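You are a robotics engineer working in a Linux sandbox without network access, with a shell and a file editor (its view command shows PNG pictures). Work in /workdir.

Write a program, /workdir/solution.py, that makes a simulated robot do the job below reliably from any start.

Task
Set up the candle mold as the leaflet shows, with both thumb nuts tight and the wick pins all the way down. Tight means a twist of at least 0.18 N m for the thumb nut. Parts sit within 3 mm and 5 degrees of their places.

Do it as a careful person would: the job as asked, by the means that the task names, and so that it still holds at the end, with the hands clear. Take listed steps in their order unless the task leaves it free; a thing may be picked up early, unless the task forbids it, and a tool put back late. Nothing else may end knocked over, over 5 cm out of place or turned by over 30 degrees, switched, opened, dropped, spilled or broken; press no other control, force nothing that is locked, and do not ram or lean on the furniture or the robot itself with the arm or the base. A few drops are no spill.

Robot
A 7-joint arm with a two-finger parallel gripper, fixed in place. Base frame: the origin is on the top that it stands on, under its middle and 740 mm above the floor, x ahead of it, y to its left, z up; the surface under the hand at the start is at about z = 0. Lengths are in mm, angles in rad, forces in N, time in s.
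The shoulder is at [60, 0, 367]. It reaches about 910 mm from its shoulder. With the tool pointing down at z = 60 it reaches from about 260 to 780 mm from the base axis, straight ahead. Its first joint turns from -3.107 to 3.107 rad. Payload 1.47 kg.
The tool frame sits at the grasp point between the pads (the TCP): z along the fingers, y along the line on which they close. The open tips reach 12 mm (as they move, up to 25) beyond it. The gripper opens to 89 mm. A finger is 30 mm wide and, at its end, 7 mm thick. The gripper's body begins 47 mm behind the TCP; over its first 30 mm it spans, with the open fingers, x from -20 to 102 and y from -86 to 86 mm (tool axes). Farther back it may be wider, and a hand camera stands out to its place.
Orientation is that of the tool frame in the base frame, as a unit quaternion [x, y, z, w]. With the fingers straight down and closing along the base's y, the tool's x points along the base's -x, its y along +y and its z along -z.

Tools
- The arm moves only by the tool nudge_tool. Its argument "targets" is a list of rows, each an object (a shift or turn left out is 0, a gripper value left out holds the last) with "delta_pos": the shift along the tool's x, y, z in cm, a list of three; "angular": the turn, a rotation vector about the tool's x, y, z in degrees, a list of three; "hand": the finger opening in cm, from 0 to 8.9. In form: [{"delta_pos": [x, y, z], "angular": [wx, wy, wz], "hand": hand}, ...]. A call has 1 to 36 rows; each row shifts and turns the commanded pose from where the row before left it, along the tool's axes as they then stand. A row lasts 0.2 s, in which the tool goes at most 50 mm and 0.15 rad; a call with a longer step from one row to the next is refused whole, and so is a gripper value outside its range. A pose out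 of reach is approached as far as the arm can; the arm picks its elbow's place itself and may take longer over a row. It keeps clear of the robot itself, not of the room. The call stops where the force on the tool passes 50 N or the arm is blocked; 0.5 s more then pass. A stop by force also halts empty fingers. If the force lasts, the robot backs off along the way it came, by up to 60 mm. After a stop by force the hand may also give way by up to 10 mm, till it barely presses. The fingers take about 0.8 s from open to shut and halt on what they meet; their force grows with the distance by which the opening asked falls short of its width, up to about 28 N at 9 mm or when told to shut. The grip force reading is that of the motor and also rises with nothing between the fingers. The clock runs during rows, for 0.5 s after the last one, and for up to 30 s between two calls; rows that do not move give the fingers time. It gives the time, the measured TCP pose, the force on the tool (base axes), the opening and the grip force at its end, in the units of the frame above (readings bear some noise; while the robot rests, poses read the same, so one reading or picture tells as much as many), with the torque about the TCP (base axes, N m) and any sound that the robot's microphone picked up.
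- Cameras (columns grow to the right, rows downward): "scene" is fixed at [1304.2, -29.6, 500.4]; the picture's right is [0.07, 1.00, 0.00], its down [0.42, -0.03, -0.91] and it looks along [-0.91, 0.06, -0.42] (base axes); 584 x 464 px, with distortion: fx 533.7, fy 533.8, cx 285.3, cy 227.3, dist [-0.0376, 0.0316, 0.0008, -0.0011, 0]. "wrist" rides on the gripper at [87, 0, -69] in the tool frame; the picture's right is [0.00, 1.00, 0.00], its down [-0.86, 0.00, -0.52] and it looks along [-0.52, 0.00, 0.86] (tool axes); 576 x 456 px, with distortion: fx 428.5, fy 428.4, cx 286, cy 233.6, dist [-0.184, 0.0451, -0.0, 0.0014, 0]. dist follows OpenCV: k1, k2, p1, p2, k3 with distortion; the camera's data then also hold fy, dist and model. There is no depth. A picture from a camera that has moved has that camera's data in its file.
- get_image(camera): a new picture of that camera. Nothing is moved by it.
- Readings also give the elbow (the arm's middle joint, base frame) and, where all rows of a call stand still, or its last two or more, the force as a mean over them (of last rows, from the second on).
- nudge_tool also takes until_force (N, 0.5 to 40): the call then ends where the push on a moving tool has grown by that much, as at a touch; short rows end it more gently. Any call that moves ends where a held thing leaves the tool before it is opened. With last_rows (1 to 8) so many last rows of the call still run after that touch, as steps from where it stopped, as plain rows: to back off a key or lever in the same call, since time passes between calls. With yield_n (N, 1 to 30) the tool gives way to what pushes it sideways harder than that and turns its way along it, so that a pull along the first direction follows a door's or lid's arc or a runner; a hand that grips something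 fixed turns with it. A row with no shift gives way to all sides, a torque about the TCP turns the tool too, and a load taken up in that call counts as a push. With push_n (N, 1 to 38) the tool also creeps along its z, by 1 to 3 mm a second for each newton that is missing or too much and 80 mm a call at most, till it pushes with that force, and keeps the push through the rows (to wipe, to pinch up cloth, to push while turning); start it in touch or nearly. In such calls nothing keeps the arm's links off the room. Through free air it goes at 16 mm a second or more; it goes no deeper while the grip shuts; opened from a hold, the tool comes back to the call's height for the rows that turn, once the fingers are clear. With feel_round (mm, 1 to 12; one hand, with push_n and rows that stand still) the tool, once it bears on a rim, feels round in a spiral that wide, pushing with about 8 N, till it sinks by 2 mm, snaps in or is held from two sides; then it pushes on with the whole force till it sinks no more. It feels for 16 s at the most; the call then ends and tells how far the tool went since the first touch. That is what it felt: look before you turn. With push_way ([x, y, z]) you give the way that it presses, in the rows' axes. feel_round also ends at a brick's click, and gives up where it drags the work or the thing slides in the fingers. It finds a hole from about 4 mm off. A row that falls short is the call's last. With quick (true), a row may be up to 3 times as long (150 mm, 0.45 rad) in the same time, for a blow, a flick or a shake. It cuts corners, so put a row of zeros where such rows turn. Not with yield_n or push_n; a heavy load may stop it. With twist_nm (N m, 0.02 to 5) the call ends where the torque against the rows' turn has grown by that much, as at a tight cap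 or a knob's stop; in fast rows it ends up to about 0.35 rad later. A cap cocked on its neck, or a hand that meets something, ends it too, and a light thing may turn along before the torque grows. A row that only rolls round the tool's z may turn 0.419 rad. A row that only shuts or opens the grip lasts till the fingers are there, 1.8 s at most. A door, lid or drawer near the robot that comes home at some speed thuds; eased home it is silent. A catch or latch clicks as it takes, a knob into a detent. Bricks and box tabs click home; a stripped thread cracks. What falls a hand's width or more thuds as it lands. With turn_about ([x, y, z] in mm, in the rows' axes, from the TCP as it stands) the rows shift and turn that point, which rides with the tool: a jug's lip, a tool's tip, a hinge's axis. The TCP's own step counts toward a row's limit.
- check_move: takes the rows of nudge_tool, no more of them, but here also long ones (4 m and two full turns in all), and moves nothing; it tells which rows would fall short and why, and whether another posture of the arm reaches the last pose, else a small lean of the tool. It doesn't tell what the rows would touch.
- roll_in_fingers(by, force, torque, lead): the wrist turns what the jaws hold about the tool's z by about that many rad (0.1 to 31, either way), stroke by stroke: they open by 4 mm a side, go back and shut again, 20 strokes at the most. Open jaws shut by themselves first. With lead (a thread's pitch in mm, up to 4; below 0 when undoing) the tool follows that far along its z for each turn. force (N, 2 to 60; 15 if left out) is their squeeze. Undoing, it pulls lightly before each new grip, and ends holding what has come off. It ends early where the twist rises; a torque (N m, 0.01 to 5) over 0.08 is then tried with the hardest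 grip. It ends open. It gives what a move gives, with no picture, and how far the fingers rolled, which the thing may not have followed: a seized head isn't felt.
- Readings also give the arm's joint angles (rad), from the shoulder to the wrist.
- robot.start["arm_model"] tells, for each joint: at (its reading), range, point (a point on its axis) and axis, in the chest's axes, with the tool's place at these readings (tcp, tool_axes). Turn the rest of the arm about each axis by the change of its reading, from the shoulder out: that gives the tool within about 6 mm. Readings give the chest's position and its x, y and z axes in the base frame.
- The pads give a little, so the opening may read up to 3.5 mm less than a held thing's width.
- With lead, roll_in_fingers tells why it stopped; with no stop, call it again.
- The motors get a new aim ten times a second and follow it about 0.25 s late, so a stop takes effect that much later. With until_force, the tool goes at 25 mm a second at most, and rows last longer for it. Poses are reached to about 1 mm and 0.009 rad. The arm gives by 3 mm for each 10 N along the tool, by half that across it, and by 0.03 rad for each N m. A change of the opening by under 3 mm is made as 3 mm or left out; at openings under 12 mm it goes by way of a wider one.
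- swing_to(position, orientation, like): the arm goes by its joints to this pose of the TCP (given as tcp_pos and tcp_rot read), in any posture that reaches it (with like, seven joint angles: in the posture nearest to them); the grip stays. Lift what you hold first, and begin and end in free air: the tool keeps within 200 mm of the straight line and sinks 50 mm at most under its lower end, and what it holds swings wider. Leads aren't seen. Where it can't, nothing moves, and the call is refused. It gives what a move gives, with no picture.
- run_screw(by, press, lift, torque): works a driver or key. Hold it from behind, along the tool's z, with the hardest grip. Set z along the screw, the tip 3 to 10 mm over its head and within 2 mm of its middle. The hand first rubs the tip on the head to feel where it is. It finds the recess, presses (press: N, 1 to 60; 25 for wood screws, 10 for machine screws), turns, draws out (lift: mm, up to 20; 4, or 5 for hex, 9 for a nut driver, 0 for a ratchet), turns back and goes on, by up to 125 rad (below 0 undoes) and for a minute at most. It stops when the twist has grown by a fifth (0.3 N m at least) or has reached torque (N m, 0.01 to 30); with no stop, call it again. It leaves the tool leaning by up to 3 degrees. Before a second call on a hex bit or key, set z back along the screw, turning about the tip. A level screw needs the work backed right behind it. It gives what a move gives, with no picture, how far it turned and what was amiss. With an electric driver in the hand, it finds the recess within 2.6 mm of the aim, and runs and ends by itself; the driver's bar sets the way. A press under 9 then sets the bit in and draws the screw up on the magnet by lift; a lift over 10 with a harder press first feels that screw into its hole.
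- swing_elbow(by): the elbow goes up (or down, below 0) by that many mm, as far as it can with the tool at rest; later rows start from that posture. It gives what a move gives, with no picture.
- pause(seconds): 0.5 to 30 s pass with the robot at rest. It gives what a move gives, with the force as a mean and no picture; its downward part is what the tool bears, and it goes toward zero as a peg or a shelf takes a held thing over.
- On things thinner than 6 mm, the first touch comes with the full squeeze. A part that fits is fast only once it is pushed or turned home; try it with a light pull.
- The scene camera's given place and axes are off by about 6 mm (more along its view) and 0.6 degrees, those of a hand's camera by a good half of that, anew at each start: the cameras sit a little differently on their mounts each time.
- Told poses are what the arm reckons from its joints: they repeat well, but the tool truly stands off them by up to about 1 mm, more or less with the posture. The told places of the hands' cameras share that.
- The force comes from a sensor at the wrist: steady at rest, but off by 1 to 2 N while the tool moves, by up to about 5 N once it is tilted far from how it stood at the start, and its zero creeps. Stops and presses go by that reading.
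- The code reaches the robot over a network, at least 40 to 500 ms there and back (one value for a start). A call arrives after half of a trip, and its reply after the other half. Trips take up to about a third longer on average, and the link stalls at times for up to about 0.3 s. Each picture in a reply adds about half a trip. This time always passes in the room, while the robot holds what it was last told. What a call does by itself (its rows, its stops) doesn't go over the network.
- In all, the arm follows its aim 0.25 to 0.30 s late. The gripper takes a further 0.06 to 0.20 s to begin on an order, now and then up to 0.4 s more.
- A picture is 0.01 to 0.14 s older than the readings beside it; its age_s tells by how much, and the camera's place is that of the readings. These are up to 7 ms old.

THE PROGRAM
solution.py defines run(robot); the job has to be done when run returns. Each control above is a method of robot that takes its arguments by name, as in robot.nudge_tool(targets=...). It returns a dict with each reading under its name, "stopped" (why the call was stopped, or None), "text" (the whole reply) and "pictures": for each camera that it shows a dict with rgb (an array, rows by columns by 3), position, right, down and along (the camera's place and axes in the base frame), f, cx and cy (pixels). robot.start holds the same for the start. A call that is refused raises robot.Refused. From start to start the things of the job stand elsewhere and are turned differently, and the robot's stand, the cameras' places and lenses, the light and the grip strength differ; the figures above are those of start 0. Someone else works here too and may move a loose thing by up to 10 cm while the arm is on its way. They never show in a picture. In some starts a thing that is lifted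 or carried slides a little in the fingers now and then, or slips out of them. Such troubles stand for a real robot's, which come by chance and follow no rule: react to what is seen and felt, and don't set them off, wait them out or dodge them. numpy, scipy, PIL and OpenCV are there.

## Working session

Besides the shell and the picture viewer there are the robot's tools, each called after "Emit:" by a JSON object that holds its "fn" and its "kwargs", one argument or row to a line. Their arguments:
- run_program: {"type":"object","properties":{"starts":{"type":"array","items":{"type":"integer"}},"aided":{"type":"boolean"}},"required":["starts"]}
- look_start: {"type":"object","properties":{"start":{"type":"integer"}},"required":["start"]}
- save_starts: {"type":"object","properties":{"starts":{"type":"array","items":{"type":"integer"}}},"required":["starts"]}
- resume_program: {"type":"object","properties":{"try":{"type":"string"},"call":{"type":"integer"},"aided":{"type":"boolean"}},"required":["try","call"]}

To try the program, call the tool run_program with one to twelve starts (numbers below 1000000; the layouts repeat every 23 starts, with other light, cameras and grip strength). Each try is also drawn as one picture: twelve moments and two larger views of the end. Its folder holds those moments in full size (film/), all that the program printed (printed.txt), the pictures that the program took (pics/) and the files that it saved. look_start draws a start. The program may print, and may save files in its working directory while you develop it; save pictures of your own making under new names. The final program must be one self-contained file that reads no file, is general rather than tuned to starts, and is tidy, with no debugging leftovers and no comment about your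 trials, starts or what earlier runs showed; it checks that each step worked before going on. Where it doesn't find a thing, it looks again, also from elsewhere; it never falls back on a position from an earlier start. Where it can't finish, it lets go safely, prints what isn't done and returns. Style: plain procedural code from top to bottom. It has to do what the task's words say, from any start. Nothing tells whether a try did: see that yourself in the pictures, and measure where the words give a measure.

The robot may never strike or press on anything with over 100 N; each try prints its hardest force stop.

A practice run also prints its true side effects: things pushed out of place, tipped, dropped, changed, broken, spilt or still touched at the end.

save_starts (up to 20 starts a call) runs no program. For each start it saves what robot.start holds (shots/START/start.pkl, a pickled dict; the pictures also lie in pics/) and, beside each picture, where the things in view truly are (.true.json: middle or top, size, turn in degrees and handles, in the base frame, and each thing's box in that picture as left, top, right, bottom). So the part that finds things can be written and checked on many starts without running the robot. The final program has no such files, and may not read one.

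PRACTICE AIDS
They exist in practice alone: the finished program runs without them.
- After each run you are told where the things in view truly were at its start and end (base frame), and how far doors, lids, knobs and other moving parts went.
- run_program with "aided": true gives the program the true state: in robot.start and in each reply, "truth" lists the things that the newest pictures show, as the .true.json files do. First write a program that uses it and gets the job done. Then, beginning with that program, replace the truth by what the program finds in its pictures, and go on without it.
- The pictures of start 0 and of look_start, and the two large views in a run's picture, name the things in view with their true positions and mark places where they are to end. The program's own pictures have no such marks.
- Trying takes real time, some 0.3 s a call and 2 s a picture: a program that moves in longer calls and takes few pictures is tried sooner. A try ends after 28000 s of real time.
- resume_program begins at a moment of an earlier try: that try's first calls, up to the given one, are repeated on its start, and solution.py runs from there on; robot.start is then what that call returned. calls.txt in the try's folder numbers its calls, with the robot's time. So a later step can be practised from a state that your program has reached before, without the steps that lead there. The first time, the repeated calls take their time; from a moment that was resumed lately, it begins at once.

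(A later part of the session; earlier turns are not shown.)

```bash
cd /workdir && cat src/a_head.py src/c_motion.py
```

```text
"""Sets up the candle mold: three tubes, the wick bridge, two thumb nuts, three wick pins.

Lengths are in mm and angles in rad. A pose is a 4 x 4 matrix. A part's frame lies in
the middle of its top with z up; the mold's frame lies on the bench under the square
plug, with x towards the hexagonal plug.
"""
import itertools
import re

import cv2
import numpy as np
from scipy.ndimage import gaussian_filter1d, maximum_filter
from scipy.optimize import least_squares
from scipy.spatial.transform import Rotation

# The parts: number of sides (0 if round), half width between the fingers, height.
SIDES = {"round tube": 0, "square tube": 4, "hexagonal tube": 6, "bridge": 2, "nut": 0, "pin": 0}
HALF = {"round tube": 25.0, "square tube": 23.5, "hexagonal tube": 24.5,
        "bridge": 13.0, "nut": 13.5, "pin": 8.0}
HEIGHT = {"round tube": 66.0, "square tube": 66.0, "hexagonal tube": 66.0,
          "bridge": 14.0, "nut": 15.0, "pin": 105.0}
TUBE_WALL = 2.55
# What shows from above of a part that lies: half length and half width of a patch, and its height over the axis.
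PATCH = {"round tube": (33, 15, 20), "square tube": (33, 23.5, 23.5), "hexagonal tube": (33, 14, 24.5),
         "nut": (7.5, 12, 0), "pin": (13, 8, 0)}
LIFTS = (0, 8, 16, 26, 40)
BRIDGE_HALF_LENGTH = 140.0
NUT_DISC, NUT_HUB_RADIUS = 10.0, 8.2
PIN_HEAD, PIN_SHAFT = 26.0, 3.5
PIN_PROFILE = ((5.6, 0.0), (8.0, -4.0), (8.0, -22.0), (4.5, -26.0))
PIN_SHAFT_GLINT = 1.3
PIN_TOP_IN_BLOCK, BLOCK_TOP = 111.0, 41.0

# The mold.
TUBES = {"round tube": -72.0, "square tube": 0.0, "hexagonal tube": 72.0}
STUDS = (-125.0, 125.0)
BRIDGE_HOLES = {-125.0: 3.4, -72.0: 2.3, 0.0: 2.3, 72.0: 2.3, 125.0: 3.4}
PLATE = (144.4, 42.0, 16.0)
PLUG_TOP = 29.2
STUD_TOP = 104.0
BRIDGE_TOP = 96.0
CLEAR_HEIGHT = 136.0
LEAFLET_WIDTH, LEAFLET_HEIGHT, LEAFLET_LEAN = 420.0, 300.0, 0.4
# Besides the bench, a dropped part may stand on the mold: the height and half width of each such floor.
FLOORS = {"nut": ((PLATE[2], PLATE[1]), (BRIDGE_TOP, 13.0)), "bridge": ((82.0, 40.0), (STUD_TOP, 15.0))}
# After so many seconds the search for a lost part is given up.
PATIENCE = 3600.0

# The nuts: thread pitch, widest reading on two flats, first turn, and from there the way and angle to the bridge.
PITCH, NUT_ON_FLATS, FIRST_TURN, NUT_TRAVEL, NUT_RUN = 1.0, 25.4, 2.8, 5.6, 34.4
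# The twist that a nut is given and the least that counts as tight, in N m.
TWIST, TIGHT = 0.28, 0.21

# The robot.
SHOULDER = np.array([60.0, 0.0, 367.0])
WRIST_BEHIND, WRIST_ASIDE, WRIST_RADIUS, FULL_STRETCH = 246.7, 76.0, 60.0, 648.8
# The arm meets the robot's own mast beyond this bearing.
FAR_LEFT = 1.9
SWING_SAG = 50.0
CAMERA_PLACE = np.array([87.0, 0.0, -69.0])
CAMERA_SLANT = 0.543
STAND = np.array([[135, 212, 100], [-135, 212, 100], [-135, -140, 100], [135, -140, 100]], float)

# How deep the finger tips reach below a part's top, and how much wider than the part they open.
GRIP_DEPTH = {"round tube": 33.0, "square tube": 33.0, "hexagonal tube": 33.0,
              "bridge": 11.5, "nut": 12.5, "pin": 22.0}
PLAY = {"round tube": 14.0, "square tube": 14.0, "hexagonal tube": 14.0, "bridge": 11.0, "nut": 11.0, "pin": 14.0}
NUT_OPENING = 38.0
TILTS = (0, 0.15, -0.15, 0.3, -0.3, 0.42, -0.42, 0.54)
# For a part that has fallen over: the tilts, and how far behind the finger tips its middle is gripped.
FALLEN_TILTS = (-0.55, *TILTS, 0.8, 1.0, 1.15)
FALLEN_DEPTH = {"round tube": 12.0, "square tube": 12.0, "hexagonal tube": 12.0, "nut": 2.5, "pin": 4.5}
# For a part that is hemmed in: how far from the pads' middle it may be met, and how far it is drawn out.
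OFF_CENTRE, DRAG = 9.0, 60.0
SEARCH = ((0, 0), (1, 0), (-1, 0), (0, 1), (0, -1), (2, 0), (-2, 0), (1, 1), (-1, -1), (1, -1), (-1, 1))
PIN_SEARCH = [(2.5 * x, y) for y in (0, 2.2, -2.2) for x in (0, 1, -1, 2, -2, 3, -3)]

# Pictures are balanced so that the bench has this colour. The weights of red, green
# and blue below make a feature that falls from the inside of an outline to its outside.
BENCH_COLOUR = np.array([200.0, 150.0, 100.0])
RED = (1.0, -1.0, 0.0)
BLUE = (-1.0, 0.0, 1.0)
GREY = (-0.5, 0.0, 1.0)
YELLOW = (0.4, 0.4, -1.3)
HOLLOW = (0.0, -0.3, -0.7)
HOLE = (-0.3, -0.7, 0.0)
ANY_COLOUR = None

# How far a fit may take a part from its guessed pose: shifts, then turns, in its own axes.
STANDING = np.array([30.0, 30.0, 0.01, 1e-4, 1e-4, 0.5])
CLOSE_BY = np.array([30.0, 30.0, 1.5, 1e-4, 1e-4, 0.5])
GRIPPED = np.array([3.0, 3.0, 0.2, 1e-4, 1e-4, 0.02])
ON_STUD = np.array([0.5, 0.5, 8.0, 1e-4, 1e-4, 1e-4])
LYING = np.array([8.0, 30.0, 30.0, 0.5, 0.2, 0.02])
SLID = np.array([8.0, 1.0, 8.0, 0.002, 0.1, 0.002])
MIN_FIT = {"round tube": 0.76, "square tube": 0.7, "hexagonal tube": 0.76, "bridge": 0.55, "nut": 0.7, "pin": 0.62}
MIN_FIT_LYING = {"round tube": 0.62, "square tube": 0.62, "hexagonal tube": 0.62, "nut": 0.55, "pin": 0.42}


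# ---------------------------------------------------------------- geometry

def frame(position=(0, 0, 0), turn=(0, 0, 0)):
    pose = np.eye(4)
    pose[:3, :3] = Rotation.from_rotvec(turn).as_matrix()
    pose[:3, 3] = position
    return pose


def level(x, y, z, yaw=0.0):
    return frame((x, y, z), (0, 0, yaw))


def raised(pose, by):
    return frame((0, 0, by)) @ pose


def carry(pose, points):
    return np.asarray(points, float) @ pose[:3, :3].T + pose[:3, 3]


def between(first, second):
    """The second pose in the frame of the first."""
    return np.linalg.inv(first) @ second


def turn_of(pose):
    return Rotation.from_matrix(pose[:3, :3]).as_rotvec()


def heading(pose):
    return np.arctan2(-pose[0, 1], pose[1, 1])


def wrapped(angle, period=2 * np.pi):
    return (angle + period / 2) % period - period / 2


def apart(first, second):
    return np.linalg.norm(first[:2, 3] - second[:2, 3])


def ring(sides, half, z, x=0.0, steps=40):
    """Corners of a circle, or of a polygon that has flats towards +y and -y."""
    count = sides or steps
    radius = half / np.cos(np.pi / count) if sides else half
    angles = np.pi / 2 + (np.arange(count) + 0.5) * 2 * np.pi / count
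    return np.c_[x + radius * np.cos(angles), radius * np.sin(angles), np.full(count, z)]


def rectangle(half_x, half_y, z):
    return np.array([[half_x, half_y, z], [-half_x, half_y, z],
                     [-half_x, -half_y, z], [half_x, -half_y, z]])


def upright(pose):
    return pose[2, 2] > 0.8


def lying(pose):
    return abs(pose[2, 2]) <= 0.8


def turned_over(kind, pose):
    return pose @ frame((0, 0, -HEIGHT[kind]), (0, np.pi, 0))


def middle_of(kind, pose):
    """The middle of the part's body; for a pin, of its head."""
    return carry(pose, (0, 0, -(PIN_HEAD if kind == "pin" else HEIGHT[kind]) / 2))


def laid(kind, middle, yaw, pitch=0.0):
    """The pose of a part that lies on its side, with its top towards yaw and raised by pitch."""
    centred = level(*-middle_of(kind, np.eye(4)), np.pi / 6 if SIDES[kind] == 6 else 0.0)
    return level(*middle, yaw) @ frame(turn=(0, np.pi / 2 - pitch, 0)) @ centred


def corners_of(kind):
    half = HALF[kind]
    top = rectangle(BRIDGE_HALF_LENGTH, half, 0) if kind == "bridge" else ring(SIDES[kind], half, 0, steps=16)
    return np.vstack([top, top - (0, 0, HEIGHT[kind])])


def width_in(kind, grip):
    """The part's width between the pads; the grip is the tool's pose in the part's frame."""
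    on_shaft = kind == "pin" and carry(grip, (0, 0, finger_reach(0)))[2] < -PIN_HEAD - 14
    return PIN_SHAFT if on_shaft else np.ptp(corners_of(kind) @ grip[:3, 1])


def alike(kind, pose):
    """The poses in which the part stands the same."""
    count = 1 if lying(pose) else SIDES[kind] or 24
    return [pose @ level(0, 0, 0, 2 * np.pi * index / count) for index in range(count)]


def turned_like(kind, pose, other):
    """Of the poses in which the part stands the same, the one that is turned most like the other."""
    turn = heading(between(pose, other))
    return pose @ level(0, 0, 0, turn - wrapped(turn, 2 * np.pi / SIDES[kind]) if SIDES[kind] else turn)


def finger_reach(opening):
    """How far the finger tips stand beyond the TCP; they swing on 55 mm links."""
    return np.sqrt(55.0 ** 2 - (opening / 2 - 9.0) ** 2) - 30.0


def hand_boxes(opening):
    """The hand as boxes (lowest corner, highest corner) in the tool frame, fingers first."""
    tip, inner = finger_reach(opening), opening / 2
    knuckle, bend = 53.5 - 0.11 * opening, 59 + 0.1 * opening
    boxes = []
    for half_x, thickness, far, near in ((15, 7.5, 0, 13), (15, 16, 13, 46), (18, 0.56 * knuckle, 46, 53),
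                                         (18, 0.82 * knuckle, 53, bend), (15, knuckle, bend, 105)):
        boxes.append([[-half_x, inner, tip - near], [half_x, inner + thickness, tip - far]])
        boxes.append([[-half_x, -inner - thickness, tip - near], [half_x, -inner, tip - far]])
    boxes += [[[-24, -53, -77], [24, 53, -47]], [[-40, -55, -300], [40, 55, -77]], [[-55, -30, -300], [55, 30, -81]],
              [[66, -18, -100], [112, 18, -47]], [[24, -8, -135], [90, 8, -80]]]
    return np.array(boxes, float)



# ---------------------------------------------------------------- moving

def hand_pose(position, facing, tilt=0.0):
    """The tool pointing down with its camera on the side it faces; tilt swings the fingers that way."""
    return level(*position, facing) @ frame(turn=(np.pi, 0, 0)) @ frame(turn=(0, tilt, 0))


def bearing(position):
    return np.arctan2(position[1] - SHOULDER[1], position[0] - SHOULDER[0])


def distance_out(position):
    return np.hypot(position[0] - SHOULDER[0], position[1] - SHOULDER[1])


def spot_at(angle, distance, z=0.0):
    return np.array([SHOULDER[0] + distance * np.cos(angle), SHOULDER[1] + distance * np.sin(angle), z])


def wrist_roll(pose):
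    """The last joint's angle, which is 0 with the camera on the side away from the robot."""
    return wrapped(bearing(pose[:3, 3]) - heading(pose) - np.pi)


def tilt_of(pose):
    return np.arctan2(pose[2, 0], -pose[2, 2])


def no_lower(pose, height):
    return raised(pose, max(0.0, height - pose[2, 3]))


def stretch(pose):
    """How far the wrist is from the shoulder when the tool stands at this pose."""
    arm = carry(pose, (0, 0, -WRIST_BEHIND)) - SHOULDER
    along = arm @ pose[:3, 2]
    return np.hypot(along, np.sqrt(arm @ arm - along ** 2) - WRIST_ASIDE)


def rows_along(start, poses, pace):
    rows = []
    for goal in poses:
        shift, turn = goal[:3, 3] - start[:3, 3], turn_of(between(start, goal))
        turn_pace = 0.36 if np.linalg.norm(turn[:2]) < 1e-6 and np.linalg.norm(shift) < 1e-6 else 0.13
        count = int(np.ceil(max(np.linalg.norm(shift) / pace, np.linalg.norm(turn) / turn_pace) - 1e-6))
        for index in range(count):
            axes = (start @ frame(turn=turn * index / count))[:3, :3]
            rows.append({"delta_pos": (shift @ axes / count / 10).tolist(),
                         "angular": np.degrees(turn / count).tolist()})
        start = goal
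    return rows


def note(job, reply):
    """Takes in a reply's readings."""
    job["tool"] = frame(reply["tcp_pos"], Rotation.from_quat(reply["tcp_rot"]).as_rotvec())
    job["opening"] = reply["grip_width"]
    job["reply"] = reply
    return reply


def move(job, poses, pace=35.0, rest=0, opening=None):
    """Moves through free air by way of the poses, then rests for so many rows."""
    rows = rows_along(job["aim"], poses, pace) + [{}] * rest
    if opening is not None:
        rows.insert(0, {"hand": opening / 10})
    for first in range(0, len(rows), 36):
        reply = note(job, job["robot"].nudge_tool(targets=rows[first:first + 36]))
        if reply["stopped"]:
            job["aim"] = job["tool"]
            raise RuntimeError(f"a move was stopped: {reply['stopped']}")
    job["aim"] = poses[-1]
    if np.linalg.norm(job["tool"][:3, 3] - job["aim"][:3, 3]) > 12:
        job["aim"] = job["tool"]
        raise RuntimeError("the arm fell short of its aim")


def arc(start, goal):
    """Poses on a way round the robot from one pose to another that keeps the last joint within its range."""
    ends = [(bearing(pose[:3, 3]), distance_out(pose[:3, 3]), pose[2, 3], wrist_roll(pose), tilt_of(pose))
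            for pose in (start, goal)]
    return [hand_pose(spot_at(angle, distance, z), angle - roll, tilt)
            for angle, distance, z, roll, tilt in np.linspace(*ends, 7)[1:-1]] + [goal]


def swing(job, goal):
    """Goes to the goal by the joints, into the posture with the elbow straight up, or else along an arc."""
    like = [float(angle) for angle in (bearing(goal[:3, 3]), 0, 0, 2.2, 0, 0.9, wrist_roll(goal))]
    try:
        reply = note(job, job["robot"].swing_to(position=goal[:3, 3].tolist(), like=like,
                                                orientation=Rotation.from_matrix(goal[:3, :3]).as_quat().tolist()))
    except job["robot"].Refused:
        trace("  arc", tilt_of(job["aim"]), wrist_roll(job["aim"]), "to", tilt_of(goal), wrist_roll(goal), distance_out(goal[:3, 3]), stretch(goal))
        move(job, arc(job["aim"], goal))
        return
    job["aim"] = job["tool"] if reply["stopped"] else goal
    if reply["stopped"]:
        raise RuntimeError(f"a swing was stopped: {reply['stopped']}")


def well_above(pose, height, spare):
    """The pose no lower than the height, with as much of the spare height on top as the arm reaches."""
    poses = [no_lower(pose, height + extra) for extra in np.linspace(spare, 0, 6)]
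    return next((pose for pose in poses if stretch(pose) < FULL_STRETCH - 4), poses[-1])


def travel(job, goal, height=CLEAR_HEIGHT + 30, opening=None):
    """Goes up to the height, over to the goal and down to it, and comes to rest there.

    A swing that changes the arm's posture much sags on its way, so it is made higher up.
    """
    sags = abs(job["reply"]["joint angles"][2]) > 0.45 or abs(tilt_of(goal) - tilt_of(job["aim"])) > 0.6
    start, end = (well_above(pose, height, SWING_SAG * sags) for pose in (job["aim"], goal))
    if start[2, 3] > job["aim"][2, 3] + 1:
        move(job, [start])
    swing(job, end)
    move(job, [goal], rest=3, opening=opening)


def reachable(job, goal):
    reply = job["robot"].check_move(targets=rows_along(job["aim"], [goal], 6)[:36] or [{}])
    trace("  check", reply["text"][:150])
    return not reply.get("would fall short")


def feel_towards(job, goal, force, pace):
    """Moves straight towards the goal and tells whether a touch ended the move."""
    start, way = job["aim"], goal[:3, 3] - job["aim"][:3, 3]
    rows = rows_along(start, [goal], max(pace, np.linalg.norm(way) / 35))
    reply = note(job, job["robot"].nudge_tool(targets=rows or [{}], until_force=force))
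    job["aim"] = goal
    if reply["stopped"]:
        job["aim"] = frame(way * np.dot(job["tool"][:3, 3] - start[:3, 3], way) / (way @ way + 1e-9)) @ start
    return bool(reply["stopped"])


def feel_way(job, by, force, pace=4.0):
    """Moves straight up by so much (down, below 0) and tells whether a touch ended the move."""
    return feel_towards(job, raised(job["aim"], by), force, pace)


def settle(job, goal, points, tolerance):
    """Comes at the goal anew until the points, which ride with the tool, stand over their places."""
    for attempt in range(16):
        move(job, [raised(goal, 4) @ frame(turn=(0, 0, 0.03)), goal], 8, rest=3)
        errors = (carry(job["tool"], points) - carry(goal, points))[:, :2]
        if np.linalg.norm(errors, axis=1).max() < tolerance * (1 + attempt / 12):
            return
        error = between(goal, job["tool"])
        job["aim"] = goal @ frame(error[:3, 3] / 4, turn_of(error) / 4)


def set_opening(job, opening):
    note(job, job["robot"].nudge_tool(targets=[{"hand": opening / 10}]))


def photograph(job):
    view = make_view(job["robot"].get_image(camera="wrist")["pictures"]["wrist"])
    view["pose"] = view["told"] @ job["camera error"]
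    view["tool"] = job["tool"]
    view["fingers"] = hand_boxes(job["opening"])[:8]
    return view


def viewpoint(point, distance, roll):
    """Where the tool stands to show the point: from straight above if it is far out, else with the tool upright."""
    tilt = 0.0 if roll else np.interp(distance_out(point), (350, 560), (0, CAMERA_SLANT))
    sight = np.array([-np.sin(CAMERA_SLANT), 0, np.cos(CAMERA_SLANT)])
    pose = hand_pose(point, bearing(point) - roll, tilt) @ frame(-distance * sight - CAMERA_PLACE)
    place = pose[:3, 3]
    distance = np.clip(distance_out(place), 290, 680 + 120 * tilt)
    pose[:3, 3] = spot_at(np.clip(bearing(place), -FAR_LEFT, FAR_LEFT - 0.1), distance, place[2])
    return pose


def look_at(job, point, distance, roll=0.0):
    travel(job, viewpoint(point, distance, roll))
    return photograph(job)
```

```bash
cd /workdir && cat src/d_world.py
```

```text
# ---------------------------------------------------------------- what stands where

def corrected(views, error):
    return [dict(view, pose=view["told"] @ error) for view in views]


def fit_mold(views, guess):
    """The mold's pose and the hand camera's mounting error that together explain all views.

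    Also returns the share of the mold's outline that fits.
    """
    slack = np.array([50, 50, 0.5, 3, 3, 3, 0.006, 0.006, 0.006])
    scaled = np.zeros(9)

    def unpack(scaled):
        values = scaled * slack
        error = frame(values[3:6], values[6:])
        return guess @ level(*values[:2], 0, values[2]), error, corrected(views, error)

    for reach in (32, 24, 12, 6, 3, 2):
        mold, error, moved = unpack(scaled)
        edges = [find_edges(view, "mold", mold, reach) for view in moved]
        found = np.concatenate([edge[3] for edge in edges])
        if found.sum() < 60:
            return mold, error, 0.0

        def errors(scaled):
            mold, _, moved = unpack(scaled)
            return np.concatenate([misfit(view, mold, edge) for view, edge in zip(moved, edges)])

        scaled = least_squares(lambda trial: np.r_[softened(errors(trial)[found], reach / 3), 2 * trial],
                               scaled, method="lm", xtol=1e-5, ftol=1e-5).x
    return *unpack(scaled)[:2], np.mean(found & (abs(errors(scaled)) < 1.2))


def find_mold(job):
    """Finds the mold, and learns from views all round it how the hand camera really sits."""
    hints = guess_mold(make_view(job["robot"].start["pictures"]["scene"]), (300, 150), 750)
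    spots = [pose[:3, 3] for pose in hints]
    spots += [spot_at(angle, 500) for angle in (0, 0.7, 1.4, -0.7, -1.4)]
    for spot in spots:
        views = [look_at(job, spot, 440)]
        for guess in guess_mold(views[0], spot, 350):
            middle = raised(guess, STUD_TOP + 16)[:3, 3]
            poses = [hand_pose(middle, bearing(middle) - roll) for roll in (-2.35, -0.8, 0.8, 2.35)]
            travel(job, poses[0])
            views.append(photograph(job))
            for pose in poses[1:]:
                move(job, [pose], rest=4)
                views.append(photograph(job))
            mold, error, fitting = max((fit_mold(views, pose) for pose in (guess, guess @ level(0, 0, 0, np.pi))),
                                       key=lambda result: result[2])
            trace("mold", mold[:2, 3], np.degrees(heading(mold)), error[:3, 3], turn_of(error) * 1000, fitting)
            if fitting > 0.6:
                job["mold"], job["camera error"] = mold, error
                return corrected(views, error)
    raise RuntimeError("the mold was not found")


def same_thing(kind, pose, other_kind, other):
    return (kind == other_kind or kind in TUBES and other_kind in TUBES) and apart(pose, other) < 1.8 * HALF[kind]


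def behind_leaflet(job, eye, pose):
    """Whether the pose lies behind the leaflet's foot, on a line of sight from the eye that meets the leaflet."""
    if job["leaflet"] is None:
        return False
    board, reach = job["leaflet"]
    start, end, foot = carry(np.linalg.inv(board), [eye[:3, 3], pose[:3, 3], pose[:3, 3] * (1, 1, 0)])
    return foot[2] < 0 and abs(start[0] + (end[0] - start[0]) * start[2] / (start[2] - end[2])) < reach + 10


def sightings_of(job, kind, views, centre, reach):
    """What the views show of a kind where it can stand: not behind the leaflet, and pins only in their block."""
    found = [sighting for view in views for sighting in find_standing(view, kind, centre, reach, 0.0)
             if not behind_leaflet(job, view["pose"], sighting[2])]
    if kind == "pin" and len(job["block"]) == 3:
        found = [sighting for sighting in found if any(apart(sighting[2], hole) < 12 for hole in job["block"])]
    astray = any(part["kind"] == kind and not part["placed"] and (part["pose"] is None or part["pose"][2, 3] > 25)
                 for part in job["parts"])
    for floor, half_width in FLOORS.get(kind, ()) if astray and job["block"] else ():
        found += [sighting for view in views for sighting in find_standing(view, kind, job["mold"][:2, 3], 150, floor)
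                  if (abs(between(job["mold"], sighting[2])[:2, 3]) < (PLATE[0], half_width)).all()]
    return found


def update_parts(job, views, centre, reach):
    """Matches the loose parts with what the views show round the centre; returns those that were seen."""
    loose = [part for part in job["parts"] if not part["placed"] and part is not job["held"]]
    sightings = [sighting for kind in SIDES if any(part["kind"] == kind for part in loose)
                 for sighting in sightings_of(job, kind, views, centre, reach)]
    things = [(part["kind"], part["pose"]) for part in job["parts"] if part["placed"]]
    seen, strays = [], []
    for _, kind, pose in sorted(sightings, key=lambda sighting: -sighting[0]):
        if any(same_thing(kind, pose, *thing) for thing in things):
            continue
        things.append((kind, pose))
        known = [part for part in loose if part["kind"] == kind and part["pose"] is not None
                 and upright(part["pose"]) and apart(part["pose"], pose) < 12]
        if known:
            known[0]["pose"] = turned_like(kind, pose, known[0]["pose"])
            seen.append(known[0]["name"])
        else:
            strays.append((kind, pose))
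    for kind, pose in strays:
        unseen = [part for part in loose if part["kind"] == kind and part["name"] not in seen
                  and (part["pose"] is None or apart(part["pose"], pose) < 130)]
        if unseen:
            part = min(unseen, key=lambda part: 130 if part["pose"] is None else apart(part["pose"], pose))
            part["pose"] = pose
            seen.append(part["name"])
            trace("  found", part["name"], pose[:2, 3], np.degrees(heading(pose)))
    return seen


def hidden(point, tool, points):
    """Whether any of the points stands in the hand camera's line of sight."""
    sight = carry(tool, CAMERA_PLACE) - point
    higher = points[points[:, 2] > point[2] + 12] - point
    return np.linalg.norm(np.cross(higher, sight), axis=1).min() < 12 * np.linalg.norm(sight)


def look_closely(job, part, middle):
    """Notes how the part lies near this spot, if close views from two sides show it there."""
    kind, part["pose"] = part["kind"], None
    points = obstacles(job, part)
    tools = {roll: viewpoint(middle, 270, roll) for roll in (-1.2, 1.2, 0.0, -2.4, 2.4)}
    rolls = [roll for roll, tool in tools.items() if clearance(tool, hand_boxes(89), points) > 12]
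    set_opening(job, 89)
    views, best = [], MIN_FIT_LYING[kind]
    for roll in sorted(rolls, key=lambda roll: hidden(middle, tools[roll], points))[:3]:
        views.append(look_at(job, middle, 270, roll))
        ways = [way for other in views[:-1] for way in find_lying([other, views[-1]], kind, middle, 45, LIFTS, 1)]
        for quality, pose in ways:
            if quality > best and middle_of(kind, pose)[2] > HALF[kind] - 6:
                best, part["pose"] = quality, pose
        trace("  close look", len(views), roll, part["name"], middle, best, *([] if part["pose"] is None else [middle_of(kind, part["pose"]), part["pose"][:3, 2]]))
        if best > MIN_FIT_LYING[kind] + 0.14:
            return


def look_for_fallen(job, part, views):
    """Takes a close look wherever the views hint at the part lying on its side."""
    kind = part["kind"]
    hints = [way for view in views for way in find_lying([view], kind, job["mold"][:2, 3], 480, [0], 4)
             if not behind_leaflet(job, view["pose"], way[1])]
    seen = [middle_of(other["kind"], other["pose"]) for other in job["parts"]
            if other["pose"] is not None and other["kind"] != "bridge"]
    looks = 0
    for quality, pose in sorted(hints, key=lambda way: -way[0]):
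        middle = middle_of(kind, pose)
        if quality < 0.55 or looks == 4 or part["pose"] is not None:
            return
        if all(np.linalg.norm((middle - other)[:2]) > 22 for other in seen):
            trace("  hint", part["name"], middle, quality)
            seen.append(middle)
            looks += 1
            look_closely(job, part, middle * (1, 1, 0) + (0, 0, HALF[kind]))


def survey(job, wanted, views=()):
    """Looks over the bench round the mold, and again from other sides while a wanted part is missing."""
    set_opening(job, 89)
    rounds = [([(-180, -140), (-180, 90), (180, 90), (180, -140)], 0.0),
              ([(330, 80), (330, -130), (0, -260), (-330, -130), (-330, 80), (0, 110)], 0.0),
              ([(-200, 100), (200, 100), (200, -160), (-200, -160)], 1.2),
              ([(-200, -160), (200, -160), (200, 100), (-200, 100)], -1.2)]
    for spots, roll in rounds:
        views = [*views, *(look_at(job, carry(job["mold"], (x, y, 0)), 470 if roll else 440, roll) for x, y in spots)]
        if job["leaflet"] is None:
            job["leaflet"] = find_leaflet(views, job["mold"])
        update_parts(job, views, job["mold"][:2, 3], 480)
        for part in wanted:
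            if part["pose"] is None and part["kind"] in PATCH and (job["block"] or roll):
                look_for_fallen(job, part, views)
        if all(part["pose"] is not None for part in wanted):
            break
        views = []
    if not job["block"]:
        job["block"] = [part["pose"] for part in wanted
                        if part["kind"] == "pin" and part["pose"] is not None and upright(part["pose"])]


# ---------------------------------------------------------------- planning a grip

def walls(pose, outline):
    """Points on the upright walls from an outline down to the bench."""
    corners = carry(pose, outline)
    rim = np.vstack([np.linspace(first, second, 1 + int(np.linalg.norm(second - first) / 5), endpoint=False)
                     for first, second in zip(corners, np.roll(corners, -1, axis=0))])
    return np.vstack([rim - (0, 0, down) for down in np.arange(0, rim[:, 2].max(), 7)])


def bounds(kind, pose):
    """A level outline round the part, at the height of its highest point."""
    corners = carry(pose, corners_of(kind))
    hull = cv2.convexHull(corners[:, :2].astype(np.float32))[:, 0]
    return np.c_[hull, np.full(len(hull), corners[:, 2].max())]


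def obstacles(job, left_out):
    """Points on everything that the hand has to keep clear of, but for one part."""
    mold = job["mold"]
    points = [walls(np.eye(4), STAND), walls(mold, rectangle(*PLATE)), walls(mold, rectangle(166, 11, 6))]
    points += [walls(mold, ring(0, 3.5, STUD_TOP, x, 6)) for x in STUDS]
    points += [walls(mold, ring(0, 26, PLUG_TOP, x, 12)) for x in TUBES.values()]
    points += [walls(level(*hole[:2, 3], 0, heading(mold)), outline) for hole in job["block"]
               for outline in (rectangle(24, 21, BLOCK_TOP), rectangle(41, 11, 6))]
    points += [walls(np.eye(4), bounds(part["kind"], part["pose"])) for part in job["parts"]
               if part is not left_out and part["pose"] is not None]
    if job["leaflet"] is not None:
        board, reach = job["leaflet"]
        points += [carry(board, np.linspace((-reach, up, 5), (reach, up, 5), 50))
                   for up in np.arange(0, LEAFLET_HEIGHT, 10)]
    return np.vstack(points)


def clearance(tool, boxes, points):
    local = carry(np.linalg.inv(tool), points).astype(np.float32)
    local = local[(abs(local[:, :2] - (30, 0)) < (105, 95)).all(axis=1)]
    gaps = np.maximum(np.maximum(boxes[:, None, 0] - local, local - boxes[:, None, 1]), 0)
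    return np.sqrt((gaps ** 2).sum(axis=2).min(initial=400))


def lifted_clear(kind, pose):
    """The part's pose once it is high enough to pass over everything on the bench."""
    return no_lower(pose, CLEAR_HEIGHT + HEIGHT[kind])


def wrist_clearance(tool, points):
    """The room round the wrist, which hangs low behind a tool that is tilted far."""
    along, outward = tool[:3, 2], spot_at(bearing(tool[:3, 3]), 1.0) - SHOULDER * (1, 1, 0)
    aside = outward - along * (outward @ along)
    wrist = tool[:3, 3] - WRIST_BEHIND * along - WRIST_ASIDE * aside / np.linalg.norm(aside)
    return np.linalg.norm(points - wrist, axis=1).min() - WRIST_RADIUS


def awkwardness(kind, pose, grip, points, shut=False):
    """How awkward it is to grip the part at this pose, or to touch it with shut fingers; infinite if impossible."""
    tool = pose @ grip
    roll, tilt = abs(wrist_roll(tool)), tilt_of(tool)
    outward, steep = np.sin(tilt) * np.cos(roll), max(0, tilt - 0.6)
    if (abs(tool[2, 1]) > 0.3 or not -0.8 < tilt < 1.22 or roll > (2.2 if steep else 2.85)
            or outward > np.interp(distance_out(tool[:3, 3]), (450, 650), (0.42, 0.73))
            or bearing(carry(tool, (0, 0, -WRIST_BEHIND))) > FAR_LEFT):
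        return np.inf
    stretches = [stretch(step @ grip) for step in np.linspace(pose, lifted_clear(kind, pose), 4)]
    near, far = min(stretches), max(stretches)
    width, play = (0, 0) if shut else (width_in(kind, grip), PLAY[kind])
    if far > FULL_STRETCH - 4 or near < 172 or width + play > 89:
        return np.inf
    boxes = np.vstack([hand_boxes(width)[:2], hand_boxes(width + play)])
    heights = tool[2, 3] + (boxes * tool[2, :3]).min(axis=1).sum(axis=1)
    room = min(clearance(tool, boxes, points), heights[6:].min() - 3, wrist_clearance(tool, points) if steep else 20)
    if room < 1.5 or heights.min() < -5:
        return np.inf
    return (0.3 * max(0, 10 - room) + 0.3 * max(0, -heights.min()) + 0.05 * max(0, far - 625)
            + 0.03 * max(0, 230 - near) + 0.15 * roll + max(0, roll - 2.2) + 4 * steep * (1 + abs(outward)))


def grip_on(kind, tilt, offset):
    """The tool's pose in the frame of the part that it grips."""
    pad = GRIP_DEPTH[kind] / 2
    middle = -GRIP_DEPTH[kind] + pad * np.cos(tilt) + 15 * abs(np.sin(tilt))
    return hand_pose((offset, 0, middle), 0, tilt) @ frame((0, 0, pad - finger_reach(2 * HALF[kind])))


def grip_on_fallen(kind, pose, turn, tilt, offset=0.0):
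    """A grip on a part that lies or stands on its head, with the pads' lowest corner just off the bench.

    Unturned, the hand closes across the part with its camera towards the part's top.
    The offset takes it from the middle of a pin's head along the shaft.
    """
    middle = middle_of(kind, pose) - offset * pose[:3, 2]
    room = middle[2] - 1.3
    depth = min(FALLEN_DEPTH[kind], room)
    shift = np.clip(15 - (room - depth * np.cos(tilt)) / (abs(np.sin(tilt)) + 1e-6), -4, 12) * np.sign(tilt)
    facing = turn + (np.arctan2(pose[1, 2], pose[0, 2]) if lying(pose) else heading(pose))
    grip = between(pose, hand_pose(middle, facing, tilt))
    return grip @ frame((shift, 0, depth - finger_reach(width_in(kind, grip))))


def grips_on_fallen(kind, pose, fitting):
    """Grips on a part that is not upright, with their costs. Only a pin can be fitted straight from there."""
    ways = [(turn, tilt, 0.0) for turn in (0, np.pi) for tilt in FALLEN_TILTS if kind == "pin" or not fitting]
    if kind == "pin" and not fitting:
        ways += itertools.product((0, np.pi), (0, 0.3, -0.3), (36, 52, 68))
    elif lying(pose) and not fitting:
        ways += itertools.product((-np.pi / 2, np.pi / 2), FALLEN_TILTS, [0.0])
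    grips = [(abs(tilt) + abs(np.sin(turn)) + offset / 25, grip_on_fallen(kind, pose, turn, tilt, offset))
             for turn, tilt, offset in ways]
    if kind == "nut" and not fitting:
        turns = np.arange(0, 6, np.pi / 8) if lying(pose) else [0.0]
        grips += [(4 + abs(tilt) + abs(np.sin(2 * turn)), grip_on_fallen(kind, pose, turn, tilt) @ frame((shift, 0, 0)))
                  for turn in turns for tilt in TILTS[:3] for shift in (0, OFF_CENTRE, -OFF_CENTRE)]
    return grips


def grips_for(part, fitting):
    """Grips on the part with their costs: for fitting it to the mold, or else for just moving it."""
    kind, pose = part["kind"], part["pose"]
    if not upright(pose):
        return grips_on_fallen(kind, pose, fitting)
    tilts = {"nut": TILTS[:1], "bridge": TILTS[:3]}.get(kind, TILTS) if fitting else TILTS
    offsets = {"nut": (OFF_CENTRE, -OFF_CENTRE), "bridge": (40, -40, 80, -80, 120, -120)}.get(kind, ())
    return [(3 * abs(tilt) + abs(offset) / 30, grip_on(kind, tilt, offset))
            for tilt in tilts for offset in (0, *(() if fitting else offsets))]


def barred(job, tool):
    """Whether the hand has already failed to get to about this pose."""
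    return any((abs(tool - other) < (0.2, 0.2, 0.2, 15)).all() for other in job["barred"])


def easiest(job, part, poses, grip, points):
    """Of the poses and those in which the part stands the same, the least awkward in this grip, after its cost."""
    ways = [(awkwardness(part["kind"], turned, grip, points), turned)
            for pose in poses for turned in alike(part["kind"], pose) if not barred(job, turned @ grip)]
    return min(ways, key=lambda way: way[0], default=(np.inf, None))


def plan_grip(job, part, goals, grips):
    """The least awkward way to take the part to one of the goals: its pose, the grip and the goal, or None."""
    points = obstacles(job, part)
    best, plan = np.inf, None
    for cost, grip in grips:
        if cost < best:
            taking, pose = easiest(job, part, [part["pose"]], grip, points)
            leaving, goal = easiest(job, part, goals if cost + taking < best else [], grip, points)
            if cost + taking + leaving < best:
                best, plan = cost + taking + leaving, (pose, grip, goal)
    trace("  plan", part["name"], best, *([] if plan is None else ["tilt", tilt_of(plan[0] @ plan[1]), tilt_of(plan[2] @ plan[1]), "at", plan[1][:3, 3], "rolls", wrist_roll(plan[0] @ plan[1]), wrist_roll(plan[2] @ plan[1])]))
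    return plan


def plan_drag(job, part):
    """Where the shut fingers touch the part's top to draw it out into the open and which way they go, or None."""
    kind, pose, points = part["kind"], part["pose"], obstacles(job, part)
    top = middle_of(kind, pose) + (0, 0, HALF[kind] if lying(pose) else HEIGHT[kind] / 2)

    def openness(way):
        spots = (top + np.outer((0.2, 0.5, 1), way))[:, :2]
        room = np.linalg.norm(points[:, None, :2] - spots, axis=2).min(axis=0)
        return np.minimum(room, DRAG).sum() - max(0, abs(distance_out(spots[-1]) - 460) - 100)

    way = max(ring(0, DRAG, 0, steps=24), key=openness)
    best, plan = np.inf, None
    for tilt, shift, facing in itertools.product(TILTS, (0, OFF_CENTRE, -OFF_CENTRE), np.arange(0, 6.2, np.pi / 12)):
        touch = hand_pose(top, facing, tilt) @ frame((shift, 0, -finger_reach(0)))
        cost = 3 * abs(tilt) + abs(shift) / 30
        for share in (0, 0.5, 1):
            if cost < best:
                cost += awkwardness(kind, frame(share * way) @ pose, between(pose, touch), points, shut=True)
        if cost < best and not barred(job, touch):
            best, plan = cost, (touch, way)
    trace("  drag plan", part["name"], best, way, *([] if plan is None else ["tilt", tilt_of(plan[0]), "roll", wrist_roll(plan[0])]))
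    return plan


def free_places(job, part):
    """Roomy places in easy reach where the part could stand for a while."""
    kind, points = part["kind"], obstacles(job, part)[::3, :2]
    near = job["tool"] if part["pose"] is None else part["pose"]
    long, yaws = (BRIDGE_HALF_LENGTH - 25, (0, 0.5, -0.5, np.pi / 2)) if kind == "bridge" else (0, (0,))
    places = []
    for x, y, yaw in itertools.product(range(-250, 301, 25), range(-270, 131, 25), yaws):
        pose = job["mold"] @ level(x, y, HEIGHT[kind], yaw)
        if 330 < distance_out(pose[:3, 3]) < 600 and not behind_leaflet(job, job["mold"], pose):
            local = abs((points - pose[:2, 3]) @ pose[:2, :2]) - (long, 0)
            room = np.linalg.norm(np.maximum(local, 0), axis=1).min()
            if room > HALF[kind] + 25:
                places.append((apart(pose, near) / 15 + abs(y) / 15 - min(room, 130), len(places), pose))
    chosen = []
    for *_, pose in sorted(places):
        if len(chosen) < 4 and all(apart(pose, other) > 45 for other in chosen):
            chosen.append(pose)
    return chosen


def resting_poses(job, part):
    """The ways to put the part down, in lists from the most to the least wanted.

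    These are: upright, lying so that it can be stood up from there, and on its head.
    """
    kind, places, points = part["kind"], free_places(job, part), obstacles(job, part)
    if kind == "bridge":
        return [places]
    yaws = np.arange(0, 6, np.pi / 8)
    lain = [laid(kind, (*place[:2, 3], HALF[kind]), yaw) for place in places for yaw in yaws]
    lain = [pose for pose in lain
            if awkwardness(kind, pose, grip_on_fallen(kind, pose, 0, FALLEN_TILTS[0]), points) < 1.2]
    if kind == "pin":
        return [lain]
    standing = [place @ level(0, 0, 0, yaw) for place in places for yaw in yaws[:3 if SIDES[kind] else 1]]
    over = [turned_over(kind, pose) for pose in standing]
    return [standing + over, lain] if kind in TUBES else [standing, lain, over]
```

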